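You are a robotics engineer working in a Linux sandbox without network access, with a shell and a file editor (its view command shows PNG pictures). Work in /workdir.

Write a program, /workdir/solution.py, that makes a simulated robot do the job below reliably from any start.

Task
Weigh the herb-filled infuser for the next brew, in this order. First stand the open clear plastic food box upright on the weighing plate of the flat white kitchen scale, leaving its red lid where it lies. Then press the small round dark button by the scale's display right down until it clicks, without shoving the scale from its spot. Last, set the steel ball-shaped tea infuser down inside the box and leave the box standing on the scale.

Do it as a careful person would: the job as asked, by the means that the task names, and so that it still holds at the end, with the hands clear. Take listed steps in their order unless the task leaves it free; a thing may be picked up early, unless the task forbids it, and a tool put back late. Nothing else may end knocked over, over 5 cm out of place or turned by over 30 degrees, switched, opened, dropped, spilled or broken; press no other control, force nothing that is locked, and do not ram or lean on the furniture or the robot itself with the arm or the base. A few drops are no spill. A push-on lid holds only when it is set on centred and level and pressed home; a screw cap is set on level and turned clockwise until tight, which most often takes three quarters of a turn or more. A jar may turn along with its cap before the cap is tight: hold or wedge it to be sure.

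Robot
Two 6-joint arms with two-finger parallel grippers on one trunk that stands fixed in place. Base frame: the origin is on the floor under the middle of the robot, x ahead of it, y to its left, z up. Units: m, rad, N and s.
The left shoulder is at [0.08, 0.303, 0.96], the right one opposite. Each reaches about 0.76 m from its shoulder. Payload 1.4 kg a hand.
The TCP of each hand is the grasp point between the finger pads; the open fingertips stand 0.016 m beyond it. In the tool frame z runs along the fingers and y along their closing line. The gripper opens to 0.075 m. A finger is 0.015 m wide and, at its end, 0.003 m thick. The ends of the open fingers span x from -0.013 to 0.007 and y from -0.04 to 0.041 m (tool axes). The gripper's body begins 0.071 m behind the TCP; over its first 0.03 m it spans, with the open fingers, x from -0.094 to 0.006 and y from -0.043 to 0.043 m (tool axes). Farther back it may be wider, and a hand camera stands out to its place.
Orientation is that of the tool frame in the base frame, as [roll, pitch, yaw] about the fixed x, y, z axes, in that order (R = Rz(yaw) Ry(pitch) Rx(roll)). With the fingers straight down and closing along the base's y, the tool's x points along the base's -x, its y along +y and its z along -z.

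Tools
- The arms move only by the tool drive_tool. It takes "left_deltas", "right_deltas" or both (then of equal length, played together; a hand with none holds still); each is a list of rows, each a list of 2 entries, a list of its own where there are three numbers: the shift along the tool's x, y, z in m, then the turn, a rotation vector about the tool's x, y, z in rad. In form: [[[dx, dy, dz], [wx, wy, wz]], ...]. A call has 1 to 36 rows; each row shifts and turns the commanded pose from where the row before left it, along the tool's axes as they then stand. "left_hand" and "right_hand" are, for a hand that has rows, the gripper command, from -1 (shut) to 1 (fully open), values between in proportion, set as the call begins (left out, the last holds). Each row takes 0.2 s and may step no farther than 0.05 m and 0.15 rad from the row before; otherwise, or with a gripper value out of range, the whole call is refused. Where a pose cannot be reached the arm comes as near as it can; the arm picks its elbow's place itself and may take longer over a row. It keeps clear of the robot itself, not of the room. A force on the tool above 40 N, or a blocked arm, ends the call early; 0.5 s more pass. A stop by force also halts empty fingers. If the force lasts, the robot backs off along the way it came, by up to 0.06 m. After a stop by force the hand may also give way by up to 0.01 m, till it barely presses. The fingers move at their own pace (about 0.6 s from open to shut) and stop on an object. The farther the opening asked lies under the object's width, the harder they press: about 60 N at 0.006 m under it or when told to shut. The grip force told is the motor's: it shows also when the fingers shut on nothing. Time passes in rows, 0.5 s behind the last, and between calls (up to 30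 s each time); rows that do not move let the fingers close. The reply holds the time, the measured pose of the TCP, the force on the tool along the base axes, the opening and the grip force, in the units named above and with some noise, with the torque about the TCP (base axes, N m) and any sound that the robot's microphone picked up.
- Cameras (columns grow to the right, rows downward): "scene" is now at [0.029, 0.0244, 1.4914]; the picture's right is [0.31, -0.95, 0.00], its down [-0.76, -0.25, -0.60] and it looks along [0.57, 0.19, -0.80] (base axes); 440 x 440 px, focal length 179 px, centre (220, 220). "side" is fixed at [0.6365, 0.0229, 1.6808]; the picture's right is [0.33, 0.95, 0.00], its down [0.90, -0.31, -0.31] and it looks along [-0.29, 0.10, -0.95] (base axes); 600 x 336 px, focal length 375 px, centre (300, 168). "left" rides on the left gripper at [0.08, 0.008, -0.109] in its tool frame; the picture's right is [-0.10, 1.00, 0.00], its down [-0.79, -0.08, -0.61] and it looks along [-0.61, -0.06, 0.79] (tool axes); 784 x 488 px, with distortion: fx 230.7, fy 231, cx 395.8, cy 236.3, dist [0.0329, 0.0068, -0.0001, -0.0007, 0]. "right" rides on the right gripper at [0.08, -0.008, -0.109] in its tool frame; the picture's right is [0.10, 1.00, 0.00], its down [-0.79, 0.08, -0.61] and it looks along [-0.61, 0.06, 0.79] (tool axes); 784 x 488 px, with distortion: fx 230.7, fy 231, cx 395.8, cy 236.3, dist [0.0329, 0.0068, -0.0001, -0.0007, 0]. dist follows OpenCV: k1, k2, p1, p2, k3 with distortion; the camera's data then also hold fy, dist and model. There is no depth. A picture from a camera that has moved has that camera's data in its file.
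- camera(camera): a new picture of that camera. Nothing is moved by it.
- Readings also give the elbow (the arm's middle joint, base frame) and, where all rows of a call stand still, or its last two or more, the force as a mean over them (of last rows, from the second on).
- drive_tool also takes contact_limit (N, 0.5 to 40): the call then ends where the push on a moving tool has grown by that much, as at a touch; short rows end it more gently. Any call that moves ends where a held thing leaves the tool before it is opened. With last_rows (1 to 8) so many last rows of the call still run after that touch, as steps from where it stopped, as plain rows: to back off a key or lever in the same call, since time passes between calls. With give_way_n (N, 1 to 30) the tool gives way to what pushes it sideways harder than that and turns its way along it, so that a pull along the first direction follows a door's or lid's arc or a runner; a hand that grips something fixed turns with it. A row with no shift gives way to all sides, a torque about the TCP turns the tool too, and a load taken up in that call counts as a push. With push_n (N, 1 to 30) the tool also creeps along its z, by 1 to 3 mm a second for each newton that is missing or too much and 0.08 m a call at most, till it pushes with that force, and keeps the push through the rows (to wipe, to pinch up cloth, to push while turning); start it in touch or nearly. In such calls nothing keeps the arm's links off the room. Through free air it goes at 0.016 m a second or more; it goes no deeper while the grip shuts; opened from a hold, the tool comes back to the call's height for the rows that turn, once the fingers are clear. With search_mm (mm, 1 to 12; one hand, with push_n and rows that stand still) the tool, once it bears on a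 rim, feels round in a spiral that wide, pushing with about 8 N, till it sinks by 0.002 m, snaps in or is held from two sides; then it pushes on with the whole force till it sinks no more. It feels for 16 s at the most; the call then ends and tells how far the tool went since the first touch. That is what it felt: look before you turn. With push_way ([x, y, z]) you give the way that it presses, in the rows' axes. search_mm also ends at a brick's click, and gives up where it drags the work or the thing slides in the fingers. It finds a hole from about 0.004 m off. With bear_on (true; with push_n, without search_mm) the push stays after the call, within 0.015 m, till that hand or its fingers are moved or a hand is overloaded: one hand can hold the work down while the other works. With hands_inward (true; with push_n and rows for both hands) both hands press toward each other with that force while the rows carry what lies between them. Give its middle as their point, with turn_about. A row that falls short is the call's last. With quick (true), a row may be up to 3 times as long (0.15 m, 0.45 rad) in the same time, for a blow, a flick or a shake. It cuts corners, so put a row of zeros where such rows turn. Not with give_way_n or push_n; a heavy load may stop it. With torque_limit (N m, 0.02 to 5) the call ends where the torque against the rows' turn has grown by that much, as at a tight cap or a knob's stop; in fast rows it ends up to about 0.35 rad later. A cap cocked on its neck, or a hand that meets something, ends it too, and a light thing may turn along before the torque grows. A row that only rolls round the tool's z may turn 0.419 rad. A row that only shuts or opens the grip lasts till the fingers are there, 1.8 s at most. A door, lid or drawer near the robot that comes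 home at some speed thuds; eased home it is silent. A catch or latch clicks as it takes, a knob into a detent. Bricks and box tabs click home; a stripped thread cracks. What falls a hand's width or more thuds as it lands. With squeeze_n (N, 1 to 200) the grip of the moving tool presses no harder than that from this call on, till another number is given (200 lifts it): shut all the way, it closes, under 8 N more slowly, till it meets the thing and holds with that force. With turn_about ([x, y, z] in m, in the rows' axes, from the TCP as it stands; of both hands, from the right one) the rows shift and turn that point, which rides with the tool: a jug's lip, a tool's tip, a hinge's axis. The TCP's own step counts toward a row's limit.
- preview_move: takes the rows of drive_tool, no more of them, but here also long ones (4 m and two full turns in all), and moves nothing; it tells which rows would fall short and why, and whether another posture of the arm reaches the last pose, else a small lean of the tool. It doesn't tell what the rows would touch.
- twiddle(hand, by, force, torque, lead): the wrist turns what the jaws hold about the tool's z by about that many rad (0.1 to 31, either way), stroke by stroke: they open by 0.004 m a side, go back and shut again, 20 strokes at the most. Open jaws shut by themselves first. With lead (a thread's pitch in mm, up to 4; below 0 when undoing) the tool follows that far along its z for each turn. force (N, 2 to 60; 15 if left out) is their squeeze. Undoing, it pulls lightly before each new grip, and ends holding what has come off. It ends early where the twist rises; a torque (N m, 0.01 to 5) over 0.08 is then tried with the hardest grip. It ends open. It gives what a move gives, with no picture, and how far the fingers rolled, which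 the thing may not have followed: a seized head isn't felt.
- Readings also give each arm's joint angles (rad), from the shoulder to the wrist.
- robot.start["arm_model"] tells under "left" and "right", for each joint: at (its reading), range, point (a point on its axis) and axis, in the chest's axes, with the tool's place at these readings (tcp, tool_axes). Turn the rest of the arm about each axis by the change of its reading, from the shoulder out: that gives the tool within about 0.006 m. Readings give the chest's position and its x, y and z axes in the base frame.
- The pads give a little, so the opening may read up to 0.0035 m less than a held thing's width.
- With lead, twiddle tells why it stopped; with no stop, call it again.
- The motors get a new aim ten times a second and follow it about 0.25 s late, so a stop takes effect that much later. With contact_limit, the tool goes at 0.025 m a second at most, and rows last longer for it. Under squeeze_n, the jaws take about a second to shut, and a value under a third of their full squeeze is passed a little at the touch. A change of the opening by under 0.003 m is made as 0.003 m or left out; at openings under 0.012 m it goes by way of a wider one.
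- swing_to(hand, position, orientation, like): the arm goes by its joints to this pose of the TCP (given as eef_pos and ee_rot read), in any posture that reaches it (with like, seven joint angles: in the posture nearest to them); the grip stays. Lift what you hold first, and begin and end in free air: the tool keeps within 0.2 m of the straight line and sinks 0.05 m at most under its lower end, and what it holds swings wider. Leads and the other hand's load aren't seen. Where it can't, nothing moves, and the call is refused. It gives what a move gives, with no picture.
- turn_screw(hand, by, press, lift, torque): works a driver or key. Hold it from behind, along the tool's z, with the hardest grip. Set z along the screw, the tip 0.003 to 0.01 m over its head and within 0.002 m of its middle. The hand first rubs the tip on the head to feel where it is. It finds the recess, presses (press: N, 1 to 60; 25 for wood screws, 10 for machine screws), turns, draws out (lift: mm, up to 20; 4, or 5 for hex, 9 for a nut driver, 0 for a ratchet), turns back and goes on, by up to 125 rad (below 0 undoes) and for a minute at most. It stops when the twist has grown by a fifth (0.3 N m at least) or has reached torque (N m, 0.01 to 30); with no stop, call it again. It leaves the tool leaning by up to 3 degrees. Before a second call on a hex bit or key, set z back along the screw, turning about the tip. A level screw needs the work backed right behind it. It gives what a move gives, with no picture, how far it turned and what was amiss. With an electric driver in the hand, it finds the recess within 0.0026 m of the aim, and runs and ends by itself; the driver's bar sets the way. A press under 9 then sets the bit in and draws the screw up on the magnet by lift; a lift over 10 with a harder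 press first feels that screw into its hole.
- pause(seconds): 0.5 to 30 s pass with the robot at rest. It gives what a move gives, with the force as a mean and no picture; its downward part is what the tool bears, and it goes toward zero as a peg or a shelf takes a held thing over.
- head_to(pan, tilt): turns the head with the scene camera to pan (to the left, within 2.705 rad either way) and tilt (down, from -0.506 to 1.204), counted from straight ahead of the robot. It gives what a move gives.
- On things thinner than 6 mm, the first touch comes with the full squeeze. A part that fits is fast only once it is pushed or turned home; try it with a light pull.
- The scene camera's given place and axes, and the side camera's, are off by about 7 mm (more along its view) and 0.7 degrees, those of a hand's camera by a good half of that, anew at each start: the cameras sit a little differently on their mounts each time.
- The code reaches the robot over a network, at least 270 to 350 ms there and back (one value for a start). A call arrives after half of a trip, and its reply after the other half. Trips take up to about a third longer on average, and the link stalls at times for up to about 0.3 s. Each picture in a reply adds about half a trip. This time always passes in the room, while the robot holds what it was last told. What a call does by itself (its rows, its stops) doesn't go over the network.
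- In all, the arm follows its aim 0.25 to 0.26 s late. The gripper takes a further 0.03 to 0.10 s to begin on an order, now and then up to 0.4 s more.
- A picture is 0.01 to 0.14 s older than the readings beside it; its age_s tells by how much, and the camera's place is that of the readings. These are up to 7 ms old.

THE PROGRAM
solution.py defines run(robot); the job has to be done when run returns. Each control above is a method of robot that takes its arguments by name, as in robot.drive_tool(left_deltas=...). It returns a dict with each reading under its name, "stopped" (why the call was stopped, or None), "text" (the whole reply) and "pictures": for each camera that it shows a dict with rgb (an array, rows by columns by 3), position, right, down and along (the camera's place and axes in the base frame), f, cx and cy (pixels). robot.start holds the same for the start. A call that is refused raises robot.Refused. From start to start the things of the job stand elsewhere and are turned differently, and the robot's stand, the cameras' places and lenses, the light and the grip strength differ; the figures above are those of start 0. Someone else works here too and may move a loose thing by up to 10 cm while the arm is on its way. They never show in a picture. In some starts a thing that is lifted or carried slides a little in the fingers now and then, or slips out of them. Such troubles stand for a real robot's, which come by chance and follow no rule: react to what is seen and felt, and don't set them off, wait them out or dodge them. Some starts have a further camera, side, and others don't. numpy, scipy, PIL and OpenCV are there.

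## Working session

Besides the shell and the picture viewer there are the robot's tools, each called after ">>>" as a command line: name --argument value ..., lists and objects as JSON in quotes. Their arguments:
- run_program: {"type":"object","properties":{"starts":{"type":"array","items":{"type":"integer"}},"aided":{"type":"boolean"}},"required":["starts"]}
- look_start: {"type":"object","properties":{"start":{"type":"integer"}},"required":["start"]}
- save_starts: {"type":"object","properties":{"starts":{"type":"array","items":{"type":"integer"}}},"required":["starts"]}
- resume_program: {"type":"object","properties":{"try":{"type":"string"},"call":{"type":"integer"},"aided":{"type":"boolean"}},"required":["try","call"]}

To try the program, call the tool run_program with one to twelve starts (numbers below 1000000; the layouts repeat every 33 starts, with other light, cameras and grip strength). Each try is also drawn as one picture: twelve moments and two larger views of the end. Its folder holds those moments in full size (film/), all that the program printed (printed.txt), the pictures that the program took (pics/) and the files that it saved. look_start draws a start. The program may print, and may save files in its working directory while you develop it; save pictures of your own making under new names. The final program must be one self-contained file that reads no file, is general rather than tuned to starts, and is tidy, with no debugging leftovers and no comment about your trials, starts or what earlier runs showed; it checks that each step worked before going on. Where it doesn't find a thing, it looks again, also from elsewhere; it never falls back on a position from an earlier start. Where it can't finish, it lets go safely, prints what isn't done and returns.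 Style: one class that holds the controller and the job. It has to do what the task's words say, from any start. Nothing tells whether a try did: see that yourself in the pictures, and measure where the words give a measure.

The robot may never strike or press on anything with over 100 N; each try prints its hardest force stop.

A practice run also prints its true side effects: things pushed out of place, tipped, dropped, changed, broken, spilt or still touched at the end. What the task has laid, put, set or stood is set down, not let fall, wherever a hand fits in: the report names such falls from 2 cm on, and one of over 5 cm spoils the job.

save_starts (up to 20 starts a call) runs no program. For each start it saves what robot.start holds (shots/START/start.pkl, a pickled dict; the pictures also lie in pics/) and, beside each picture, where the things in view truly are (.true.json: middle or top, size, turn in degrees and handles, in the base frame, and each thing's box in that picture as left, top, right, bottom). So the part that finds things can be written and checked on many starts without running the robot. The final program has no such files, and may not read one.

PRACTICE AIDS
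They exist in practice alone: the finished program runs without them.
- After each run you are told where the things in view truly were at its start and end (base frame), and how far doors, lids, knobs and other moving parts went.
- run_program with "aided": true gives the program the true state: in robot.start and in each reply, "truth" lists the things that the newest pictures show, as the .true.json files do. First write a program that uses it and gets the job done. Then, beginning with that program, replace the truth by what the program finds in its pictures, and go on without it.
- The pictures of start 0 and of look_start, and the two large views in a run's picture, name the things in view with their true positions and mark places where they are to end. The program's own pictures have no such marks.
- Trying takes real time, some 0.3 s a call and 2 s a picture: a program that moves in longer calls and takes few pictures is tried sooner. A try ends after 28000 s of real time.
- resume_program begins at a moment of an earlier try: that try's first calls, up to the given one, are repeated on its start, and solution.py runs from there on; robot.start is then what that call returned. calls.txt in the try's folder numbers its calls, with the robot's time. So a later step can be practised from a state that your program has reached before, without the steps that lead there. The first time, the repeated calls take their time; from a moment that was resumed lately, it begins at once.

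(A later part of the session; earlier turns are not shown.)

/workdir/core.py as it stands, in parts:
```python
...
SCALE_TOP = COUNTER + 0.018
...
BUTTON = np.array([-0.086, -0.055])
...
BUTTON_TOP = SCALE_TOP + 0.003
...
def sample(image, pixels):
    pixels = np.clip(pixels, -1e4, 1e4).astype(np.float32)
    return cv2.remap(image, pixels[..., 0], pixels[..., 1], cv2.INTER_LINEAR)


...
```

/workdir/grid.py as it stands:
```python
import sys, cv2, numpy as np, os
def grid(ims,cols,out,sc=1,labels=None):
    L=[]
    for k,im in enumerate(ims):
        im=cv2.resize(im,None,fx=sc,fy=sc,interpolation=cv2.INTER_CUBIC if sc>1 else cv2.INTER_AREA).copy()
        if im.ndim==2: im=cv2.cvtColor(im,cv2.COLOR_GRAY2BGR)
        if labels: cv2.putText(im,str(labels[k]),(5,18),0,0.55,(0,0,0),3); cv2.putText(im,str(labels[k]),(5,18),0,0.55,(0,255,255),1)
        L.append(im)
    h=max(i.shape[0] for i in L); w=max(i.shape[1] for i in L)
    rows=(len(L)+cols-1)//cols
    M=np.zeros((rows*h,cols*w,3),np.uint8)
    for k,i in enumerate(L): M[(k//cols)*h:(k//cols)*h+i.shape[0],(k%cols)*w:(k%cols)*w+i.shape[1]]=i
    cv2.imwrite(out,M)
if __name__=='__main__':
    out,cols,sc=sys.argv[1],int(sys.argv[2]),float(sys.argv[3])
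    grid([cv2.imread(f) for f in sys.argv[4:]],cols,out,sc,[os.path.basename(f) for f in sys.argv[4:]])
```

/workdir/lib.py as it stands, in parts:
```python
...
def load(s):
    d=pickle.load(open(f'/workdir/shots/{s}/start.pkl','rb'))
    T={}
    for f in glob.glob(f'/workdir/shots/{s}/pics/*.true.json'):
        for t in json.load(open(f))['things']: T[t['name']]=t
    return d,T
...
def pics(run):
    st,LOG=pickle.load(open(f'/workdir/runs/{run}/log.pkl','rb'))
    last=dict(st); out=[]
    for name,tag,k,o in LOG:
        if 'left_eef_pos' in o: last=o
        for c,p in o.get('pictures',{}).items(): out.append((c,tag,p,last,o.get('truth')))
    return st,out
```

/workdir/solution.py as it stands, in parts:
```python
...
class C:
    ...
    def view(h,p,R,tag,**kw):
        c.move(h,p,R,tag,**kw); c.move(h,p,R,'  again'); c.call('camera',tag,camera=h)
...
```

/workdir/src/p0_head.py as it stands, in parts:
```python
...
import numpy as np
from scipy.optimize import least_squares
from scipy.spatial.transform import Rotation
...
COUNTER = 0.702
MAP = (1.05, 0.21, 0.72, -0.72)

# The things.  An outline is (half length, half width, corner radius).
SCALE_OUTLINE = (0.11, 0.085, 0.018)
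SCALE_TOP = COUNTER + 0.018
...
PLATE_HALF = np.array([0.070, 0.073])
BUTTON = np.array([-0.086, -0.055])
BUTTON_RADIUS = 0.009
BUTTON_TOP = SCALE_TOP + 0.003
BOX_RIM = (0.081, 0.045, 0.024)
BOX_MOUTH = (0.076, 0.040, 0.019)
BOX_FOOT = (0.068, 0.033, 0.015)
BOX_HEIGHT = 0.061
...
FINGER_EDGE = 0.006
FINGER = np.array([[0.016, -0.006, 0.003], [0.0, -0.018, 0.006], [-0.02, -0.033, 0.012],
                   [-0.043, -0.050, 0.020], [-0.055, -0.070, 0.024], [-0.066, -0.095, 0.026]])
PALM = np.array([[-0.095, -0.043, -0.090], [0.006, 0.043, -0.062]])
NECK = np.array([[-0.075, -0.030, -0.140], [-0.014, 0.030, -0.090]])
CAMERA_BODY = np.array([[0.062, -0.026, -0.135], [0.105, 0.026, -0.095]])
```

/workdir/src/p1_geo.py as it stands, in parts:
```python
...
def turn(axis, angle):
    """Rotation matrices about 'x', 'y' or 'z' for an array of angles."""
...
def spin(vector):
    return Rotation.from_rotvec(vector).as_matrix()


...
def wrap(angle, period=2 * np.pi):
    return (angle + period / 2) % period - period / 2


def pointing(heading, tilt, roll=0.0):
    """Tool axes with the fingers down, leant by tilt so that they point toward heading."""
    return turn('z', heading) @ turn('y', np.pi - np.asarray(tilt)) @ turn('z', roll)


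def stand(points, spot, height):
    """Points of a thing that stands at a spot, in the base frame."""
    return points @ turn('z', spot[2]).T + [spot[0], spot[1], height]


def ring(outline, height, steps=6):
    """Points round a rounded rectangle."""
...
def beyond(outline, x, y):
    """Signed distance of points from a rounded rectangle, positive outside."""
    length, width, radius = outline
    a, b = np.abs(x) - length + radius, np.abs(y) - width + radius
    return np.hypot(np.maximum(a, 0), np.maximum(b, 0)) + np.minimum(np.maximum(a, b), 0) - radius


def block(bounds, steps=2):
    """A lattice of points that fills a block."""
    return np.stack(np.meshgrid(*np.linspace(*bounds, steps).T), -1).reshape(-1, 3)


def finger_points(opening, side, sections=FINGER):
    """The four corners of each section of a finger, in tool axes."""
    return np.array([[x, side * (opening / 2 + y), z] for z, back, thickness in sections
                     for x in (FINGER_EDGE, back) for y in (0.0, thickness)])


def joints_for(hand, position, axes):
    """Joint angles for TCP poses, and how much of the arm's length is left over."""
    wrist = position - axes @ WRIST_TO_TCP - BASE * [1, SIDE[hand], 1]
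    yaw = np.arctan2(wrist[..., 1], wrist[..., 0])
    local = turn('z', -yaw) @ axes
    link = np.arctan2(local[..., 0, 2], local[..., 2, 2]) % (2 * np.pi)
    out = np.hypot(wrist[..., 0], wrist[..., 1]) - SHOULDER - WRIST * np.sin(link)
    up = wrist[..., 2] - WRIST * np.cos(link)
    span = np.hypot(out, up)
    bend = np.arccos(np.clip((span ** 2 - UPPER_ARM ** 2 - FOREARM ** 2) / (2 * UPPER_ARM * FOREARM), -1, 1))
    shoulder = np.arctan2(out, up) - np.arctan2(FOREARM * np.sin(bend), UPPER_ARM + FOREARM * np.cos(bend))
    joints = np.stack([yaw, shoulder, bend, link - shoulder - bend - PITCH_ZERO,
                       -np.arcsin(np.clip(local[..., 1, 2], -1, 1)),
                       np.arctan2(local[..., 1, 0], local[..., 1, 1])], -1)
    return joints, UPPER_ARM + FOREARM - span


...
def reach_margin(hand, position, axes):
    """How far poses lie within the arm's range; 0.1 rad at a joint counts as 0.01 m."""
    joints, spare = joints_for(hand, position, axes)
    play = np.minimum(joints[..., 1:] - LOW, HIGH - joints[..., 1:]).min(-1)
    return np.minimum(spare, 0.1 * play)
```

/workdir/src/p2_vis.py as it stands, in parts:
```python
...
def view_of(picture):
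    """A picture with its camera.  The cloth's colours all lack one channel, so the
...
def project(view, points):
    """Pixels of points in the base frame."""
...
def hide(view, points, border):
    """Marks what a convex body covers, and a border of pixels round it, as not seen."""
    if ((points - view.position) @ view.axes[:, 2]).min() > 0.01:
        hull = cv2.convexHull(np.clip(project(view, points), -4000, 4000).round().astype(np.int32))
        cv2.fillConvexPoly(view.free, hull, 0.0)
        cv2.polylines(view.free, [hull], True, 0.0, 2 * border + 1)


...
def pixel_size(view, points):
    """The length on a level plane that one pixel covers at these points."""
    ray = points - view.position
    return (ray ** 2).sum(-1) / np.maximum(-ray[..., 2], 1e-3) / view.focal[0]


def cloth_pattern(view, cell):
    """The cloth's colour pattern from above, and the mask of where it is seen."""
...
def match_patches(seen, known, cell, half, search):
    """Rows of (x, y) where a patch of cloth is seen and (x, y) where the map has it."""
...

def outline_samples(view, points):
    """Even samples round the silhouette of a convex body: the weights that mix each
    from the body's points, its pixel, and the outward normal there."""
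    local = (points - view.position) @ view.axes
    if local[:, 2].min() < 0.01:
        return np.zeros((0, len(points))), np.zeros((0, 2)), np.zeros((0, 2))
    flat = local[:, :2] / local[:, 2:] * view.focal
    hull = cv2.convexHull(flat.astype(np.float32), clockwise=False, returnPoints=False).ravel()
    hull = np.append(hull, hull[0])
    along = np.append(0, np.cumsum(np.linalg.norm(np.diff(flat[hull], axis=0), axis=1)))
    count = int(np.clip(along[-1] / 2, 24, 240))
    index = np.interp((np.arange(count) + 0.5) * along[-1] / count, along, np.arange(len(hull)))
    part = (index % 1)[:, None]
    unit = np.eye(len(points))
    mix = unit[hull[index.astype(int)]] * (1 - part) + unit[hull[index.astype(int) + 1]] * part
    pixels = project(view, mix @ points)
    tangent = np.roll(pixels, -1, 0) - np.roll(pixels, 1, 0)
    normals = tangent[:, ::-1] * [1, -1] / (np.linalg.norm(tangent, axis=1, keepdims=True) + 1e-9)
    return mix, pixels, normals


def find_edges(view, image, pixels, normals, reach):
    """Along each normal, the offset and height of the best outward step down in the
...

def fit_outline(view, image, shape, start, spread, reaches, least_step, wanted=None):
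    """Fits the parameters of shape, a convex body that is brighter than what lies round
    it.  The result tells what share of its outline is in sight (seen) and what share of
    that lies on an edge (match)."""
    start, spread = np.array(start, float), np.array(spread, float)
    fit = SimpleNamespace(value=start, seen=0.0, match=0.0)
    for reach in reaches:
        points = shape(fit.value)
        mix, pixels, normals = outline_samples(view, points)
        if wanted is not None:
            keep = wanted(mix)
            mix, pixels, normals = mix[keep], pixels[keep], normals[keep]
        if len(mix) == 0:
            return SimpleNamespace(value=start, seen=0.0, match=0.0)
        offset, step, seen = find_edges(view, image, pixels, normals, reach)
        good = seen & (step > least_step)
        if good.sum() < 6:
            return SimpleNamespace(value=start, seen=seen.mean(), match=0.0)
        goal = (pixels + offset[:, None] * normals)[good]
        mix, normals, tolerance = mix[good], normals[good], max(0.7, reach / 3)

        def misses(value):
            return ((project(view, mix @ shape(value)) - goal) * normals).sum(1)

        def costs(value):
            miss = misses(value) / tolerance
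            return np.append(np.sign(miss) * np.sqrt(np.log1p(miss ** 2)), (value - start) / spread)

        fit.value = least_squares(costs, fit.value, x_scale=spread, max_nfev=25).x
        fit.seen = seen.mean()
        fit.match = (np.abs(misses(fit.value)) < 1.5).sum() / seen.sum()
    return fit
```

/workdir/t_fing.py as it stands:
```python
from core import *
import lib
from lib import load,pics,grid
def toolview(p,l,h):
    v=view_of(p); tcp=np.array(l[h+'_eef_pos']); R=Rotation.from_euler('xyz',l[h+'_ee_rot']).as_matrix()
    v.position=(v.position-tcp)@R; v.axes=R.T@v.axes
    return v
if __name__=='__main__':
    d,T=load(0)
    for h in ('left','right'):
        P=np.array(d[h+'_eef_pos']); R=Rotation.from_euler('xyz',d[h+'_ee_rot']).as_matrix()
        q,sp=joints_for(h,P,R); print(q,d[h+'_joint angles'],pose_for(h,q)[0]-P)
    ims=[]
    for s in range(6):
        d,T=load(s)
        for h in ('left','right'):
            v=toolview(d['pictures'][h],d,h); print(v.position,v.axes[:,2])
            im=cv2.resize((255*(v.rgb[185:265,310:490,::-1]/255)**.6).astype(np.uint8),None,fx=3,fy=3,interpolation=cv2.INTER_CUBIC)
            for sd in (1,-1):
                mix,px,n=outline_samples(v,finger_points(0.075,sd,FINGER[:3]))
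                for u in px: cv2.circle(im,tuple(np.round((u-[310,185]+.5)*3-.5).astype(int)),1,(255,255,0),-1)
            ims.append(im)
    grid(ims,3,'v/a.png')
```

View /workdir/v/a.png

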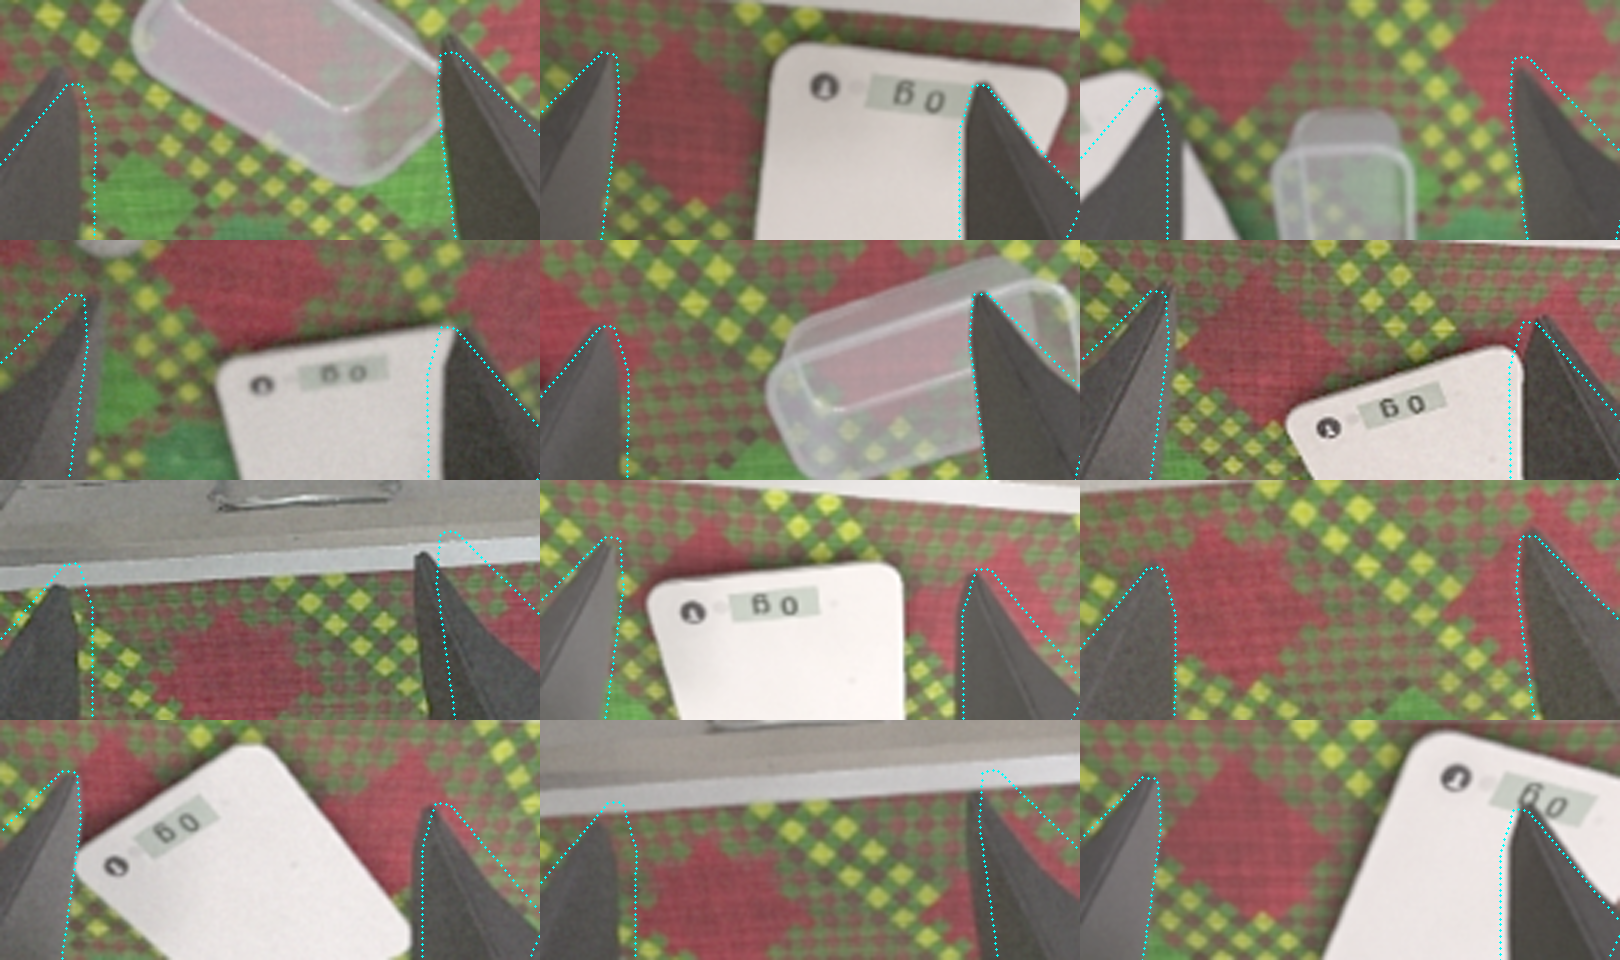

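```bash
cd /workdir; python3 - <<'E'
s=open('src/p2_vis.py').read()
i=s.index('def fit_outline')
s=s[:i]+'''def fit_outline(view, image, shape, start, spread, reaches, least_step, wanted=None):
    """Fits the parameters of shape, which gives the points of one or more convex bodies
    that are brighter than what lies round them.  The result tells what share of the
    outline is in sight (seen) and what share of that lies on an edge (match).  With
    wanted, only the outline between the points that it marks is used."""
    start, spread = np.array(start, float), np.array(spread, float)
    fit = SimpleNamespace(value=start, seen=0.0, match=0.0)
    for reach in reaches:
        samples = [outline_samples(view, points) for points in shape(fit.value)]
        if wanted is not None:
            samples = [[part[mix @ wanted > 0.3] for part in (mix, *rest)] for mix, *rest in samples]
        mix = block_diag(*(part[0] for part in samples))
        pixels, normals = (np.vstack([part[k] for part in samples]) for k in (1, 2))
        if len(pixels) == 0:
            return SimpleNamespace(value=start, seen=0.0, match=0.0)
        offset, step, seen = find_edges(view, image, pixels, normals, reach)
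        good = seen & (step > least_step)
        if good.sum() < 6:
            return SimpleNamespace(value=start, seen=seen.mean(), match=0.0)
        goal = (pixels + offset[:, None] * normals)[good]
        mix, normals, tolerance = mix[good], normals[good], max(0.7, reach / 3)

        def misses(value):
            return ((project(view, mix @ np.vstack(shape(value))) - goal) * normals).sum(1)

        def costs(value):
            return np.append(damped(misses(value) / tolerance), (value - start) / spread)

        fit.value = least_squares(costs, fit.value, x_scale=spread, max_nfev=25).x
        fit.seen = seen.mean()
        fit.match = (np.abs(misses(fit.value)) < 1.5).sum() / seen.sum()
    return fit
'''
open('src/p2_vis.py','w').write(s)
s=open('src/p1_geo.py').read()
s=s.replace('''def pointing(''','''def damped(miss):
    """Residuals under which outliers count for little."""
    return np.sign(miss) * np.sqrt(np.log1p(miss ** 2))


def pointing(''')
open('src/p1_geo.py','w').write(s)
s=open('src/p0_head.py').read()
s=s.replace('from scipy.optimize','from scipy.linalg import block_diag\nfrom scipy.optimize')
open('src/p0_head.py','w').write(s)
E
cat src/p0_head.py src/p1_geo.py src/p2_vis.py > core.py; cat > t_fing2.py <<'E'
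from core import *
from t_fing import toolview
from lib import load,pics,grid
def dark(v):
    mx=v.rgb.max(2); a=cv2.GaussianBlur(2.5*mx-1.5*v.pale,(0,0),0.7)
    return -np.minimum(a,160)
def fitf(v,F,img=None):
    pts=[finger_points(0.075,sd,F) for sd in (1,-1)]
    want=(pts[0][:,2]>F[-1,0]+1e-6)*1.
    return fit_outline(v,dark(v) if img is None else img,lambda d:[p+d for p in pts],[0,0,0],[.005]*3,(12,8,4,2,2),8,want)
V=[]
for s in range(20):
    d,T=load(s)
    for h in ('left','right'): V.append(toolview(d['pictures'][h],d,h))
def F_of(x): return np.array([[0.016,-0.006+x[0],0.003+x[1]],[0.0,-0.018+x[2],0.006+x[3]],[-0.02,-0.033+x[4],0.012+x[5]]])
x=np.zeros(6)
for it in range(3):
    fits=[fitf(v,F_of(x)) for v in V]
    D=np.array([f.value for f in fits]); print(x*1000,'match',np.mean([f.match for f in fits]),np.min([f.match for f in fits]),'mean',D.mean(0)*1000,'sd',D.std(0)*1000)
    obs=[]
    for v,f in zip(V,fits):
        for sd in(1,-1):
            p=finger_points(.075,sd,F_of(x)); mix,px,n=outline_samples(v,p+f.value); k=mix@(p[:,2]>-0.019)>0.3
            o,st,se=find_edges(v,dark(v),px[k],n[k],3); g=st>15
            obs.append((v,sd,mix[k][g],(px[k]+o[:,None]*n[k])[g],n[k][g]))
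    def res(z):
        F=F_of(z[:6]); D=z[6:].reshape(-1,3)
        return np.concatenate([damped(((project(v,mix@finger_points(.075,sd,F)+D[i//2])-g)*n).sum(1)/.7) for i,(v,sd,mix,g,n) in enumerate(obs)]+[D.ravel()/.003,z[:6]/.002])
    x=least_squares(res,np.r_[x,D.ravel()],x_scale=.001,max_nfev=6).x[:6]
print(F_of(x))
for run in ('002_start0','003_start17'):
    st,P=pics(run)
    for h in ('left','right'):
        fs=[fitf(toolview(p,l,h),F_of(x)) for c,t,p,l,_ in P if c==h and l[h+'_gripper_width']>0.074]
        print(run,h,[(list((f.value*1000).round(1).tolist()),round(float(f.match),2)) for f in fs][:7])
E
time python3 t_fing2.py
```

```text
[0. 0. 0. 0. 0. 0.] match 0.8898662508547283 0.8055555555555556 mean [-1.2771 -0.4412 -1.6688] sd [3.3507 2.3889 3.1285]
[-0.1145 -0.7058 -0.6294  0.     -0.2793 -3.0512] match 0.9441331736142964 0.8739495798319328 mean [-0.2053 -0.4513 -1.2138] sd [3.3047 2.3885 3.2162]
[ 0.9418 -0.468  -0.9448 -0.8119  1.1898 -2.2941] match 0.9512617546621087 0.8782608695652174 mean [-0.304  -0.4572 -1.0184] sd [3.2995 2.3881 3.2124]
[[ 0.016  -0.0048  0.0025]
 [ 0.     -0.0188  0.006 ]
 [-0.02   -0.0318  0.0089]]
002_start0 left [([5.8, -1.0, -3.4], 0.98), ([5.9, -0.8, -4.1], 0.99), ([6.1, -1.0, -4.4], 0.93), ([6.1, -1.0, -4.2], 0.95), ([5.9, -1.1, -3.4], 0.98), ([6.5, 0.1, -3.4], 1.0), ([6.8, -0.6, -4.7], 0.96)]
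002_start0 right [([1.5, 0.0, -2.7], 0.97), ([1.5, 0.0, -2.3], 0.97), ([1.3, -0.1, -2.5], 0.87), ([1.2, -0.3, -2.4], 0.94), ([0.9, -0.1, -3.1], 0.93), ([1.1, -0.1, -2.6], 0.93), ([1.0, -0.3, -2.6], 0.95)]
003_start17 left [([2.4, 5.5, -3.4], 0.99), ([2.9, 5.2, -3.4], 0.98), ([1.9, 5.6, -3.5], 1.0), ([3.3, 4.5, -3.3], 0.96), ([3.0, 5.2, -3.6], 0.99), ([3.3, 5.4, -3.6], 1.0)]
003_start17 right [([3.7, -2.8, -0.9], 0.97), ([4.1, -3.6, -1.6], 0.88), ([4.9, -4.0, -1.6], 0.91), ([3.7, -3.0, -0.7], 1.0), ([4.0, -3.4, -1.0], 1.0), ([3.7, -3.6, -1.1], 0.83), ([3.9, -3.6, -0.6], 0.99)]
real	0m21.404s
user	0m24.423s
sys	0m0.619s
```

```bash
cd /workdir; python3 - <<'E'
s=open('src/p0_head.py').read()
s=s.replace('''[[0.016, -0.006, 0.003], [0.0, -0.018, 0.006], [-0.02, -0.033, 0.012],
                   [-0.043, -0.050, 0.020],''','''[[0.016, -0.005, 0.0025], [0.0, -0.0185, 0.0058], [-0.02, -0.032, 0.009],
                   [-0.043, -0.050, 0.019],''')
open('src/p0_head.py','w').write(s)
s=open('src/p2_vis.py').read()
s=s.replace('''def outline_samples(''','''def locate_camera(view, cloth, spread):
    """Moves a view's camera to where the cloth in its picture fits the map, given the
    doubt of its place and turn.  Returns the number of patches that agree."""
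    position, axes, spread = view.position, view.axes, np.repeat(spread, 3)
    change, agree = np.zeros(6), 0
    for cell, half, search, tolerance in MATCH_STAGES:
        pairs = match_patches(cloth_pattern(view, cell), cloth[cell], cell, half, search)
        if len(pairs) < 8:
            continue
        seen = np.c_[pairs[:, :2], np.full(len(pairs), COUNTER)]
        weight = 1 / np.hypot(1, pixel_size(view, seen) / 0.004)[:, None]
        rays = (seen - view.position) @ view.axes

        def misses(change):
            origin, way = position + change[:3], rays @ (spin(change[3:]) @ axes).T
            hit = origin + way * (COUNTER - origin[2]) / np.minimum(way[:, 2:], -1e-3)
            return (hit[:, :2] - pairs[:, 2:]) * weight

        for width in (3 * tolerance, tolerance):
            change = least_squares(lambda c: np.append(damped(misses(c) / width), c / spread),
                                   change, x_scale=spread, max_nfev=40).x
        view.position, view.axes = position + change[:3], spin(change[3:]) @ axes
        agree = int((np.linalg.norm(misses(change), axis=1) < 0.002).sum())
    return agree


def outline_samples(''')
open('src/p2_vis.py','w').write(s)
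s=open('src/p0_head.py').read()
s=s.replace('''MAP = (1.05, 0.21, 0.72, -0.72)
''','''MAP = (1.05, 0.21, 0.72, -0.72)
# Matching goes from coarse to fine: cell size, half patch and search in cells, tolerance.
MATCH_STAGES = ((0.006, 8, 8, 0.005), (0.003, 12, 5, 0.002), (0.003, 12, 3, 0.001))
''')
open('src/p0_head.py','w').write(s)
E
cat src/p0_head.py src/p1_geo.py src/p2_vis.py > core.py; cat > t_shape.py <<'E'
from core import *
import pickle
from lib import load,pics,grid
from t_fing import toolview
def getviews(run):
    st,P=pics(run); out=[]
    sc=view_of(P[0][2]); cloth={c:cloth_pattern(sc,c) for c in (0.006,0.003)}
    out.append((sc,'scene',{t['name']:t for t in P[0][4]}))
    for c,t,p,l,tr in P[2:]:
        if c not in ('left','right') or t in('look','show'): continue
        tv=toolview(p,l,c); w=l[c+'_gripper_width']
        for sd in(1,-1):
            for k in range(len(FINGER)-1): hide(tv,finger_points(w,sd,FINGER[k:k+2]),9)
        hide(tv,block(PALM,5),12); hide(tv,block(NECK,3),12)
        v=view_of(p); v.free=tv.free
        n=locate_camera(v,cloth,(0.015,0.08)); out.append((v,c+' '+t+' %d'%n,{t['name']:t for t in tr}))
    return out
if __name__=='__main__':
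    V={r:getviews(r) for r in ('002_start0','003_start17')}
    pickle.dump(V,open('v/views.pkl','wb'))
    print([[n for _,n,_ in v] for v in V.values()])
E
python3 t_shape.py; cat > t_shape2.py <<'E'
from core import *
import pickle
from lib import grid
V=pickle.load(open('v/views.pkl','rb'))
def boxpts(x): return np.vstack([ring((x[0],x[1],x[2]),0.0605),ring((x[0],x[1],x[2]),0.061-x[3]),ring((x[4],x[5],x[6]),x[7])])
def scpts(x): return np.vstack([ring((x[0],x[1],x[2]),0.018),ring((x[0],x[1],x[2]),x[3])])
def capts(x): return np.vstack([ring((x[0],)*3,x[1]),ring((x[0]*x[4],)*3,x[2]),ring((x[0]*.7,)*3,x[3])])
for name,f,x,reach in (('food box',boxpts,[.081,.045,.024,.005,.068,.033,.015,0.002],(14,8,4,2)),('kitchen scale',scpts,[.11,.085,.018,.012],(14,8,4,2))):
  x=np.array(x)
  for it in range(3):
    obs=[];z0=[]
    for ri,(r,vs) in enumerate(V.items()):
        ss=[]
        for v,n,T in vs:
            if name not in T: continue
            t=T[name]; s=np.array([*t['centre'][:2],np.radians(t['yaw']+(90 if 'scale' in name else 0))])
            if ss: s=ss[0]
            ft=fit_outline(v,v.pale,lambda s:[stand(f(x),s,COUNTER)],s,[.02,.02,.2],reach if n!='scene' else (4,3,2),12)
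            ss.append(ft.value)
            if it==2: print(name,n,((ft.value-ss[0])*[1000,1000,57.3]).round(1),round(ft.seen,2),round(ft.match,2), ((ft.value-s)*[1000,1000,57.3]).round(1) if n=='scene' else '')
            if ft.match>.6 and ft.seen>.5 and n!='scene':
                mix,px,nn=outline_samples(v,stand(f(x),ft.value,COUNTER)); o,st,se=find_edges(v,v.pale,px,nn,3); g=se&(st>15)
                obs.append((v,ri,mix[g],(px+o[:,None]*nn)[g],nn[g]))
        z0+=list(np.median(ss,0))
    k=len(x)
    def res(z): return np.concatenate([damped(((project(v,mix@stand(f(z[:k]),z[k+3*ri:k+3*ri+3],COUNTER))-g)*n).sum(1)) for v,ri,mix,g,n in obs])
    x=least_squares(res,np.r_[x,z0],x_scale=.001,max_nfev=20).x[:k]; print(name,x.round(4))
E
python3 t_shape2.py
```

```text
[['scene', 'left view 162', 'left view 180', 'left view 205', 'left view 199', 'left view 182', 'left view 145', 'left view 131', 'left view 107', 'right view 147', 'right view 227', 'right view 186', 'right view 183', 'right view 158', 'right view 127', 'right view 136', 'right view 127'], ['scene', 'left box 232', 'left box 181', 'left box 91', 'left box 86', 'left box 146', 'left box 139', 'right ball 220', 'right ball 163', 'right ball 108', 'right ball 102', 'right ball 143', 'right ball 134', 'right button 269', 'right button 166', 'right button 157', 'right g-0.5 297', 'right g0 289', 'right g0.5 276', 'right g1 270']]
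food box [0.0811 0.0448 0.0252 0.0047 0.0692 0.0371 0.0239 0.005 ]
food box [0.0811 0.0447 0.025  0.0029 0.0674 0.0366 0.0215 0.004 ]
food box scene [0. 0. 0.] 1.0 1.0 [-2.2  9.3  1. ]
food box left view 162 [-0.3  0.  -0.9] 0.55 1.0 
food box left view 180 [-0.   0.1 -1.5] 0.94 0.9 
food box left view 205 [-1.1 -1.8 -1.2] 0.43 0.83 
food box left view 199 [0. 0. 0.] 0.0 0.0 
food box left view 182 [0. 0. 0.] 0.0 0.0 
food box left view 145 [0. 0. 0.] 0.0 0.0 
food box left view 131 [-3.3 -3.9 -1.2] 0.46 0.76 
food box left view 107 [-0.2 -0.1 -1.2] 0.81 0.99 
food box right view 147 [-1.2 -0.2 -6.7] 0.14 0.64 
food box right view 227 [0. 0. 0.] 0.0 0.0 
food box right view 186 [-2.8  3.2 -3.2] 0.6 0.71 
food box right view 183 [-0.9  7.8 -1.1] 0.2 0.57 
food box right view 158 [-4.   6.3 -3.5] 0.16 0.67 
food box right view 127 [0. 0. 0.] 0.0 0.0 
food box right view 136 [ 0.4  0.4 -0.7] 1.0 0.87 
food box right view 127 [0. 0. 0.] 0.0 0.0 
food box scene [0. 0. 0.] 1.0 0.96 [-1.   0.3  0.4]
food box left box 232 [ 0.1  0.8 -1.2] 0.91 1.0 
food box left box 181 [ 0.2  0.6 -1.2] 0.86 1.0 
food box left box 91 [ 0.2 -0.1 -1.2] 0.88 1.0 
food box left box 86 [-0.   0.5 -1.1] 0.88 1.0 
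food box left box 146 [ 0.   0.8 -1.1] 0.93 0.81 
food box left box 139 [-0.1  1.2 -1.2] 0.46 0.98 
food box right ball 220 [ 1.4  0.1 -2.2] 0.23 0.78 
food box right ball 163 [0. 0. 0.] 0.0 0.0 
food box right ball 108 [0. 0. 0.] 0.0 0.0 
food box right ball 102 [0. 0. 0.] 0.0 0.0 
food box right ball 143 [0. 0. 0.] 0.0 0.0 
food box right ball 134 [0. 0. 0.] 0.0 0.0 
food box right button 269 [-0.1  0.7 -0.7] 1.0 0.91 
food box right button 166 [-0.7  0.8 -0.4] 0.77 0.88 
food box right button 157 [-0.3  1.  -1.8] 0.92 0.83 
food box right g-0.5 297 [ 0.5  0.3 -1.1] 0.46 0.83 
food box right g0 289 [ 0.4  0.2 -1.1] 0.46 0.84 
food box right g0.5 276 [ 0.5  0.2 -1.2] 0.44 0.84 
food box right g1 270 [ 0.5  0.1 -1.2] 0.44 0.86 
food box [0.0811 0.0447 0.025  0.0029 0.0673 0.0366 0.0218 0.004 ]
kitchen scale [0.1099 0.0847 0.0202 0.0135]
kitchen scale [0.1098 0.0846 0.02   0.0132]
kitchen scale scene [0. 0. 0.] 1.0 1.0 [-4.3 10.  -0.3]
kitchen scale left view 162 [0.6 0.8 0.1] 0.56 0.98 
kitchen scale left view 180 [0.  0.6 0. ] 0.95 1.0 
kitchen scale left view 205 [ 0.2  0.4 -0.1] 0.87 1.0 
kitchen scale left view 199 [ 0.2  0.8 -0.1] 0.64 1.0 
kitchen scale left view 182 [-2.   1.5 -0.6] 0.14 1.0 
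kitchen scale left view 145 [0. 0. 0.] 0.0 0.0 
kitchen scale left view 131 [ 0.6  0.1 -0.1] 0.75 1.0 
kitchen scale left view 107 [0.9 1.  0.1] 0.79 0.99 
kitchen scale right view 147 [ 0.4 -1.  -0. ] 0.83 0.77 
kitchen scale right view 227 [ 0.3  4.5 -0.4] 0.81 0.7 
kitchen scale right view 186 [ 1.   0.1 -0.9] 0.65 1.0 
kitchen scale right view 183 [ 0.6 -0.4 -0.1] 0.89 0.82 
kitchen scale right view 158 [-2.1  0.2  0.1] 0.48 0.94 
kitchen scale right view 127 [0. 0. 0.] 0.0 0.0 
kitchen scale right view 136 [0.8 1.5 0.1] 0.5 1.0 
kitchen scale right view 127 [-0.2  6.6  0. ] 0.63 0.75 
kitchen scale scene [0. 0. 0.] 1.0 1.0 [-2.9 -0.4 -0.3]
kitchen scale left box 232 [-0.2  0.3  0. ] 0.78 1.0 
kitchen scale left box 181 [-0.4  0.8 -0. ] 0.59 1.0 
kitchen scale left box 91 [0. 0. 0.] 0.0 0.0 
kitchen scale left box 86 [0.4 0.2 0.8] 0.2 1.0 
kitchen scale left box 146 [-0.8  1.4 -0. ] 0.31 1.0 
kitchen scale left box 139 [0. 0. 0.] 0.0 0.0 
kitchen scale right ball 220 [-0.9 -0.5  0.1] 0.77 0.93 
kitchen scale right ball 163 [-0.9 -0.2  0.3] 0.69 1.0 
kitchen scale right ball 108 [-2.   1.6 -0.2] 0.48 0.87 
kitchen scale right ball 102 [-0.7 -1.3  0.3] 0.14 1.0 
kitchen scale right ball 143 [-1.3 -0.8  0.3] 0.47 1.0 
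kitchen scale right ball 134 [-1.1 -0.4  0.3] 0.58 1.0 
kitchen scale right button 269 [-0.9 -0.6  0.2] 0.78 0.95 
kitchen scale right button 166 [-0.9 -0.6  0.3] 0.68 0.95 
kitchen scale right button 157 [-1.1 -0.7  0.2] 0.81 0.99 
kitchen scale right g-0.5 297 [-0.6 -0.4  0.1] 1.0 0.97 
kitchen scale right g0 289 [-0.7 -0.4  0.1] 0.98 0.97 
kitchen scale right g0.5 276 [-0.7 -0.2  0.1] 0.88 0.96 
kitchen scale right g1 270 [-0.7 -0.2  0.1] 0.85 0.96 
kitchen scale [0.1098 0.0846 0.02   0.0132]
```

```bash
cd /workdir; cat > t_shape3.py <<'E'
from core import *
import pickle
from lib import grid
V=pickle.load(open('v/views.pkl','rb'))
BOX=np.vstack([ring((.081,.045,.025),0.0605),ring((.081,.045,.025),0.0575),ring((.0675,.0365,.022),.004)])
vs=V['003_start17']
s=fit_outline(vs[2][0],vs[2][0].pale,lambda s:[stand(BOX,s,COUNTER)],[.449,.248,np.radians(-99)],[.02,.02,.2],(14,8,4,2),12).value
ims=[]
for k in (2,3):
    v=vs[k][0]
    a=np.arange(-.1,.1,.00025); b=np.arange(-.06,.06,.00025); A,B=np.meshgrid(a,b)
    im=sample(v.pale,project(v,stand(np.stack([A,B,np.zeros_like(A)],-1),s,COUNTER+.0605)))
    im=cv2.cvtColor(np.clip(im*1.5,0,255).astype(np.uint8),cv2.COLOR_GRAY2BGR)
    for o in ((.081,.045,.025),(.076,.040,.02)):
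        for p in ring(o,0): cv2.circle(im,(int((p[0]+.1)/.00025),int((p[1]+.06)/.00025)),2,(0,0,255),-1)
    ims.append(im)
SC=ring((.11,.0847,.02),.0165)
for r,vs in V.items():
    for v,n,T in vs:
        if 'kitchen scale' not in T: continue
        t=T['kitchen scale']; s=np.array([*t['centre'][:2],np.radians(t['yaw']+90)])
        ft=fit_outline(v,v.pale,lambda s:[stand(SC,s,COUNTER)],s,[.02,.02,.2],(14,8,4,2) if n!='scene' else (4,3,2),25)
        if ft.seen<.4: continue
        b0=stand(np.r_[BUTTON,0],ft.value,0)
        fb=fit_outline(v,-v.pale,lambda x:[np.vstack([ring((x[2],)*3,BUTTON_TOP-.0005),ring((x[2],)*3,SCALE_TOP)])+[x[0],x[1],0]],[b0[0],b0[1],.009],[.01,.01,.002],(6,3,2),25)
        print(n,((ft.value-s)*[1000,1000,57.3]).round(1),round(ft.seen,2),round(ft.match,2),'button',(turn('z',-ft.value[2])[:2,:2]@(fb.value[:2]-ft.value[:2])*1000).round(1),(fb.value*1000).round(1),round(fb.seen,2),round(fb.match,2))
grid(ims,2,'v/a.png')
E
python3 t_shape3.py
```

```text
scene [-4.9 10.  -0.3] 1.0 1.0 button [-87.2 -56.8] [399.7  25.7   8.2] 1.0 1.0
left view 162 [-4.4  9.8 -0.3] 0.57 0.98 button [-85.3 -54.5] [402.1  27.8   8.7] 1.0 1.0
left view 180 [-4.3 10.4 -0.3] 0.95 1.0 button [-85.8 -55.1] [401.8  27.8   8.6] 1.0 1.0
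left view 205 [-4.  10.2 -0.3] 0.87 1.0 button [-85.9 -54.9] [402.   27.8   8.6] 1.0 1.0
left view 199 [-4.4 10.5 -0. ] 0.64 1.0 button [-86.  -54.3] [401.7  28.3   8.7] 1.0 1.0
left view 131 [-4.2 10.2 -0.3] 0.75 1.0 button [-85.7 -55. ] [402.   27.6   8.7] 1.0 1.0
left view 107 [-4.2  9.5 -0.2] 0.8 0.78 button [-85.6 -53.8] [402.2  28.    8.6] 1.0 1.0
right view 147 [-4.4 10.4 -0.2] 0.84 1.0 button [-85.8 -55.6] [401.8  27.1   8.8] 1.0 1.0
right view 227 [-4.1 11.5 -0.4] 0.82 1.0 button [-86.1 -56.5] [401.5  27.6   8.7] 1.0 1.0
right view 186 [-3.4 10.2 -0.6] 0.65 1.0 button [-86.3 -55.7] [401.8  27.5   8.8] 1.0 1.0
right view 183 [-3.6 11.  -0.4] 0.89 0.98 button [-86.3 -56.7] [401.8  27.1   8.6] 1.0 1.0
right view 158 [-5.1 11.9 -0.5] 0.5 1.0 button [-86. -55.] [400.6  29.6   9. ] 0.0 0.0
right view 136 [-4.  10.1 -0.5] 0.51 1.0 button [-85.6 -55.7] [402.   27.2   8.7] 1.0 1.0
right view 127 [-4.6 11.9 -0.3] 0.65 1.0 button [-85.7 -57.1] [401.4  27.2   8.6] 1.0 1.0
scene [-3.3 -0.5 -0.4] 1.0 1.0 button [-86.4 -56.5] [ 371.4 -118.4   11.2] 1.0 1.0
left box 232 [-4.   2.6 -0.1] 0.78 0.71 button [-86. -55.] [ 371.  -114.2    9. ] 0.0 0.0
left box 181 [-3.9  3.6 -0.3] 0.6 0.68 button [-86. -55.] [ 370.9 -113.     9. ] 0.0 0.0
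right ball 220 [-4.   0.3 -0.2] 0.77 0.79 button [-86.1 -56.9] [ 371.5 -118.2    9. ] 1.0 1.0
right ball 163 [-4.7  1.  -0.1] 0.7 0.76 button [-85.7 -57.3] [ 371.4 -117.9    8.9] 1.0 1.0
right ball 108 [-4.4 -0.8 -0.5] 0.48 0.89 button [-86. -55.] [ 370.  -117.1    9. ] 0.1 0.0
right ball 143 [-4.3 -0.1  1.2] 0.48 0.78 button [-87.3 -54.3] [ 371.  -118.     8.8] 1.0 1.0
right ball 134 [-5.  1.  0.] 0.58 0.71 button [-85.7 -57.1] [ 371.2 -117.8    8.9] 1.0 1.0
right button 269 [-4.3 -0.2 -0.1] 0.78 0.87 button [-85.8 -56.3] [ 371.4 -118.1    8.9] 1.0 1.0
right button 166 [-4.5  0.  -0. ] 0.68 0.77 button [-85.8 -56.5] [ 371.3 -118.2    8.8] 1.0 1.0
right button 157 [-5.8  0.  -0.1] 0.81 0.74 button [-84.7 -56.9] [ 371.1 -118.1    8.8] 1.0 1.0
right g-0.5 297 [-4.1  0.1 -0.2] 1.0 0.85 button [-85.8 -56.7] [ 371.5 -118.1    9. ] 1.0 1.0
right g0 289 [-4.1  0.1 -0.2] 0.98 0.81 button [-85.8 -56.7] [ 371.5 -118.     9. ] 1.0 1.0
right g0.5 276 [-4.1  0.3 -0.2] 0.89 0.81 button [-85.9 -56.7] [ 371.5 -118.     9. ] 1.0 1.0
right g1 270 [-4.2  0.3 -0.2] 0.85 0.81 button [-85.8 -56.7] [ 371.5 -118.     8.9] 1.0 1.0
```

View /workdir/v/a.png

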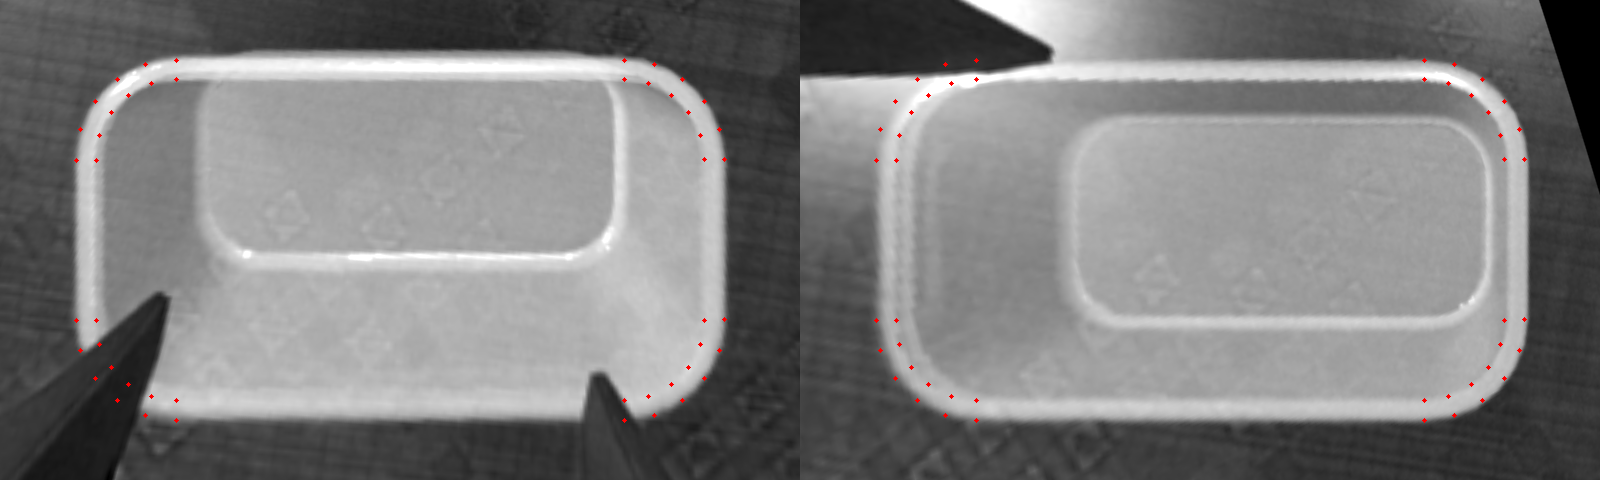

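```bash
cd /workdir; python3 - <<'E'
s=open('src/p0_head.py').read()
s=s.replace('(0.11, 0.085, 0.018)','(0.11, 0.085, 0.02)').replace('(0.081, 0.045, 0.024)','(0.081, 0.045, 0.025)').replace('(0.076, 0.040, 0.019)','(0.075, 0.0395, 0.02)').replace('(0.068, 0.033, 0.015)','(0.0675, 0.0365, 0.022)').replace('[-0.086, -0.055]','[-0.086, -0.0555]')
s=s.replace('CAMERA_BODY = np.array([[0.062, -0.026, -0.135], [0.105, 0.026, -0.095]])','CAMERA_STALK = np.array([[-0.014, -0.012, -0.122], [0.065, 0.012, -0.108]])\nCAMERA_BODY = np.array([[0.065, -0.026, -0.135], [0.105, 0.026, -0.098]])')
open('src/p0_head.py','w').write(s)
s=open('src/p1_geo.py').read()
s=s.replace('''def joints_for(''','''def hand_points(opening):
    """Points on the fingers, the palm and the camera, in tool axes."""
    z = np.linspace(FINGER[0, 0], FINGER[-1, 0], 21)
    sections = np.stack([z] + [np.interp(-z, -FINGER[:, 0], FINGER[:, k]) for k in (1, 2)], -1)
    return np.vstack([finger_points(opening, 1, sections), finger_points(opening, -1, sections),
                      block(PALM, 4), block(CAMERA_STALK, 3), block(CAMERA_BODY, 3)])


def gap_to_box(points):
    """Distance of points, in the box's own frame, from its wall and rim."""
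    x, y, z = np.moveaxis(points, -1, 0)
    taper = np.clip(1 - z / BOX_HEIGHT, 0, 1)
    inner = [mouth + taper * (foot - 0.002 - mouth) for mouth, foot in zip(BOX_MOUTH, BOX_FOOT)]
    sideways = np.maximum(-beyond(inner, x, y), beyond(BOX_RIM, x, y))
    above = z - BOX_HEIGHT
    return np.hypot(np.maximum(sideways, 0), np.maximum(above, 0)) + np.minimum(np.maximum(sideways, above), 0)


def joints_for(''')
open('src/p1_geo.py','w').write(s)
E
cat src/p0_head.py src/p1_geo.py src/p2_vis.py > core.py; cat > t_plan.py <<'E'
from core import *
import time
from lib import load
np.set_printoptions(precision=3,suppress=True,linewidth=200)
rad=np.radians
def mesh(*a): return [g.ravel() for g in np.meshgrid(*a,indexing='ij')]
t=time.time()
H,T,Rr=mesh(rad(np.arange(0,180,10)),rad(np.arange(0,61,5)),rad(np.arange(-120,121,15)))
A=pointing(H,T,Rr)
pts=(hand_points(0.053)-[-0.002,0,0.005]).astype(np.float32)
W=np.einsum('nij,pj->npi',A.astype(np.float32),pts)
opts=[]
for fall in (0,0.005,0.01,0.015):
  for x in np.arange(-.04,.041,.02):
    for y in (-.006,0,.006):
        c=np.array([x,y,0.0205+fall],np.float32)
        P=W+c
        inside=np.minimum(-beyond(BOX_MOUTH,P[:,:168,0],P[:,:168,1]),1)
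        g=np.minimum(gap_to_box(P).min(1),P[...,2].min(1)-0.001)
        g=np.minimum(g,np.maximum(inside,P[:,:168,2]-BOX_HEIGHT).min(1)+0.004)
        for k in np.where(g>0.003)[0]: opts.append([H[k],T[k],Rr[k],x,y,fall,g[k]])
opts=np.array(opts); print(len(opts),time.time()-t)
opts=np.vstack([opts,opts*[1,1,1,-1,-1,1,1]+[np.pi,0,0,0,0,0,0]])
A=pointing(*opts[:,:3].T); C=np.c_[opts[:,3:5],0.0205+opts[:,5]]-A@[-0.002,0,0.005]
for dist in (0.58,0.62,0.65,0.68,0.70,0.72):
    best=[]
    for yaw in rad(np.arange(0,180,15)):
        P=stand(C,[0.06+dist,-0.3,yaw],SCALE_TOP); R=turn('z',yaw)@A
        m=np.minimum(reach_margin('right',P,R),reach_margin('right',P+[0,0,.07],R))
        cost=opts[:,5]*100+np.maximum(0,0.008-opts[:,6])*300+np.maximum(0,.015-m)*200+0.1*opts[:,1]+0.1*abs(opts[:,2])
        k=cost.argmin(); best.append((cost[k],np.degrees(yaw),np.degrees(wrap(opts[k,0]+yaw)),*np.degrees(opts[k,1:3]),*opts[k,3:]*1000,m[k]*1000))
    best=np.array(best); print(dist,best[:,0].round(1)); 
    for k in best[:,0].argsort()[:3]: print('    cost,yaw,head,tilt,roll,x,y,fall,gap,margin',best[k].round(1))
E
python3 t_plan.py
```

```text
6130 2.9026365280151367
0.58 [1.1 0.9 0.8 0.6 0.6 0.5 0.6 0.5 0.6 0.6 0.8 0.9]
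    cost,yaw,head,tilt,roll,x,y,fall,gap,margin [  0.5 105.   15.   25.    0.   20.    0.    5.    8.4  16. ]
    cost,yaw,head,tilt,roll,x,y,fall,gap,margin [  0.5  75.  -15.   25.    0.  -20.    0.    5.    8.4  16. ]
    cost,yaw,head,tilt,roll,x,y,fall,gap,margin [ 0.6 90.   0.  30.   0.   0.   0.   5.   8.5 34.5]
0.62 [1.6 1.6 1.3 1.3 1.1 1.1 1.1 1.1 1.1 1.3 1.3 1.6]
    cost,yaw,head,tilt,roll,x,y,fall,gap,margin [  1.1 105.   -5.   40.  -15.  -20.   -6.   10.    8.5  25. ]
    cost,yaw,head,tilt,roll,x,y,fall,gap,margin [ 1.1 90.  20.  40.  15.  20.  -6.  10.   8.5 20.4]
    cost,yaw,head,tilt,roll,x,y,fall,gap,margin [ 1.1 75.   5.  40.  15.  20.  -6.  10.   8.5 25. ]
0.65 [2.4 1.7 1.7 1.7 1.7 2.  2.1 2.  1.7 1.7 1.7 1.7]
    cost,yaw,head,tilt,roll,x,y,fall,gap,margin [  1.7  15.  -25.   45.   45.   20.    0.   15.    7.8  15.2]
    cost,yaw,head,tilt,roll,x,y,fall,gap,margin [  1.7  30.  -10.   45.   45.   20.    0.   15.    7.8  21.1]
    cost,yaw,head,tilt,roll,x,y,fall,gap,margin [ 1.7 45.   5.  45.  45.  20.   0.  15.   7.8 17.4]
0.68 [5.5 3.3 2.4 2.6 5.1 7.6 7.2 7.6 5.1 2.6 2.4 3.3]
    cost,yaw,head,tilt,roll,x,y,fall,gap,margin [  2.4  30.  -10.   55.   30.   20.   -6.   15.    5.5  16.3]
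    cost,yaw,head,tilt,roll,x,y,fall,gap,margin [  2.4 150.   10.   55.  -30.  -20.   -6.   15.    5.5  16.3]
    cost,yaw,head,tilt,roll,x,y,fall,gap,margin [  2.6 135.   -5.   55.  -30.  -20.   -6.   15.    5.5  14. ]
0.7 [ 9.4  7.2  6.1  6.6  9.  11.5 11.2 11.5  9.   6.6  6.1  7.2]
    cost,yaw,head,tilt,roll,x,y,fall,gap,margin [  6.1  30.  -10.   55.   30.   20.   -6.   15.    5.5  -3.7]
    cost,yaw,head,tilt,roll,x,y,fall,gap,margin [  6.1 150.   10.   55.  -30.  -20.   -6.   15.    5.5  -3.7]
    cost,yaw,head,tilt,roll,x,y,fall,gap,margin [  6.6 135.   -5.   55.  -30.  -20.   -6.   15.    5.5  -6. ]
0.72 [13.4 11.2 10.1 10.6 13.  15.5 15.1 15.5 13.  10.6 10.1 11.2]
    cost,yaw,head,tilt,roll,x,y,fall,gap,margin [ 10.1  30.  -10.   55.   30.   20.   -6.   15.    5.5 -23.6]
    cost,yaw,head,tilt,roll,x,y,fall,gap,margin [ 10.1 150.   10.   55.  -30.  -20.   -6.   15.    5.5 -23.6]
    cost,yaw,head,tilt,roll,x,y,fall,gap,margin [ 10.6 135.   -5.   55.  -30.  -20.   -6.   15.    5.5 -25.9]
```

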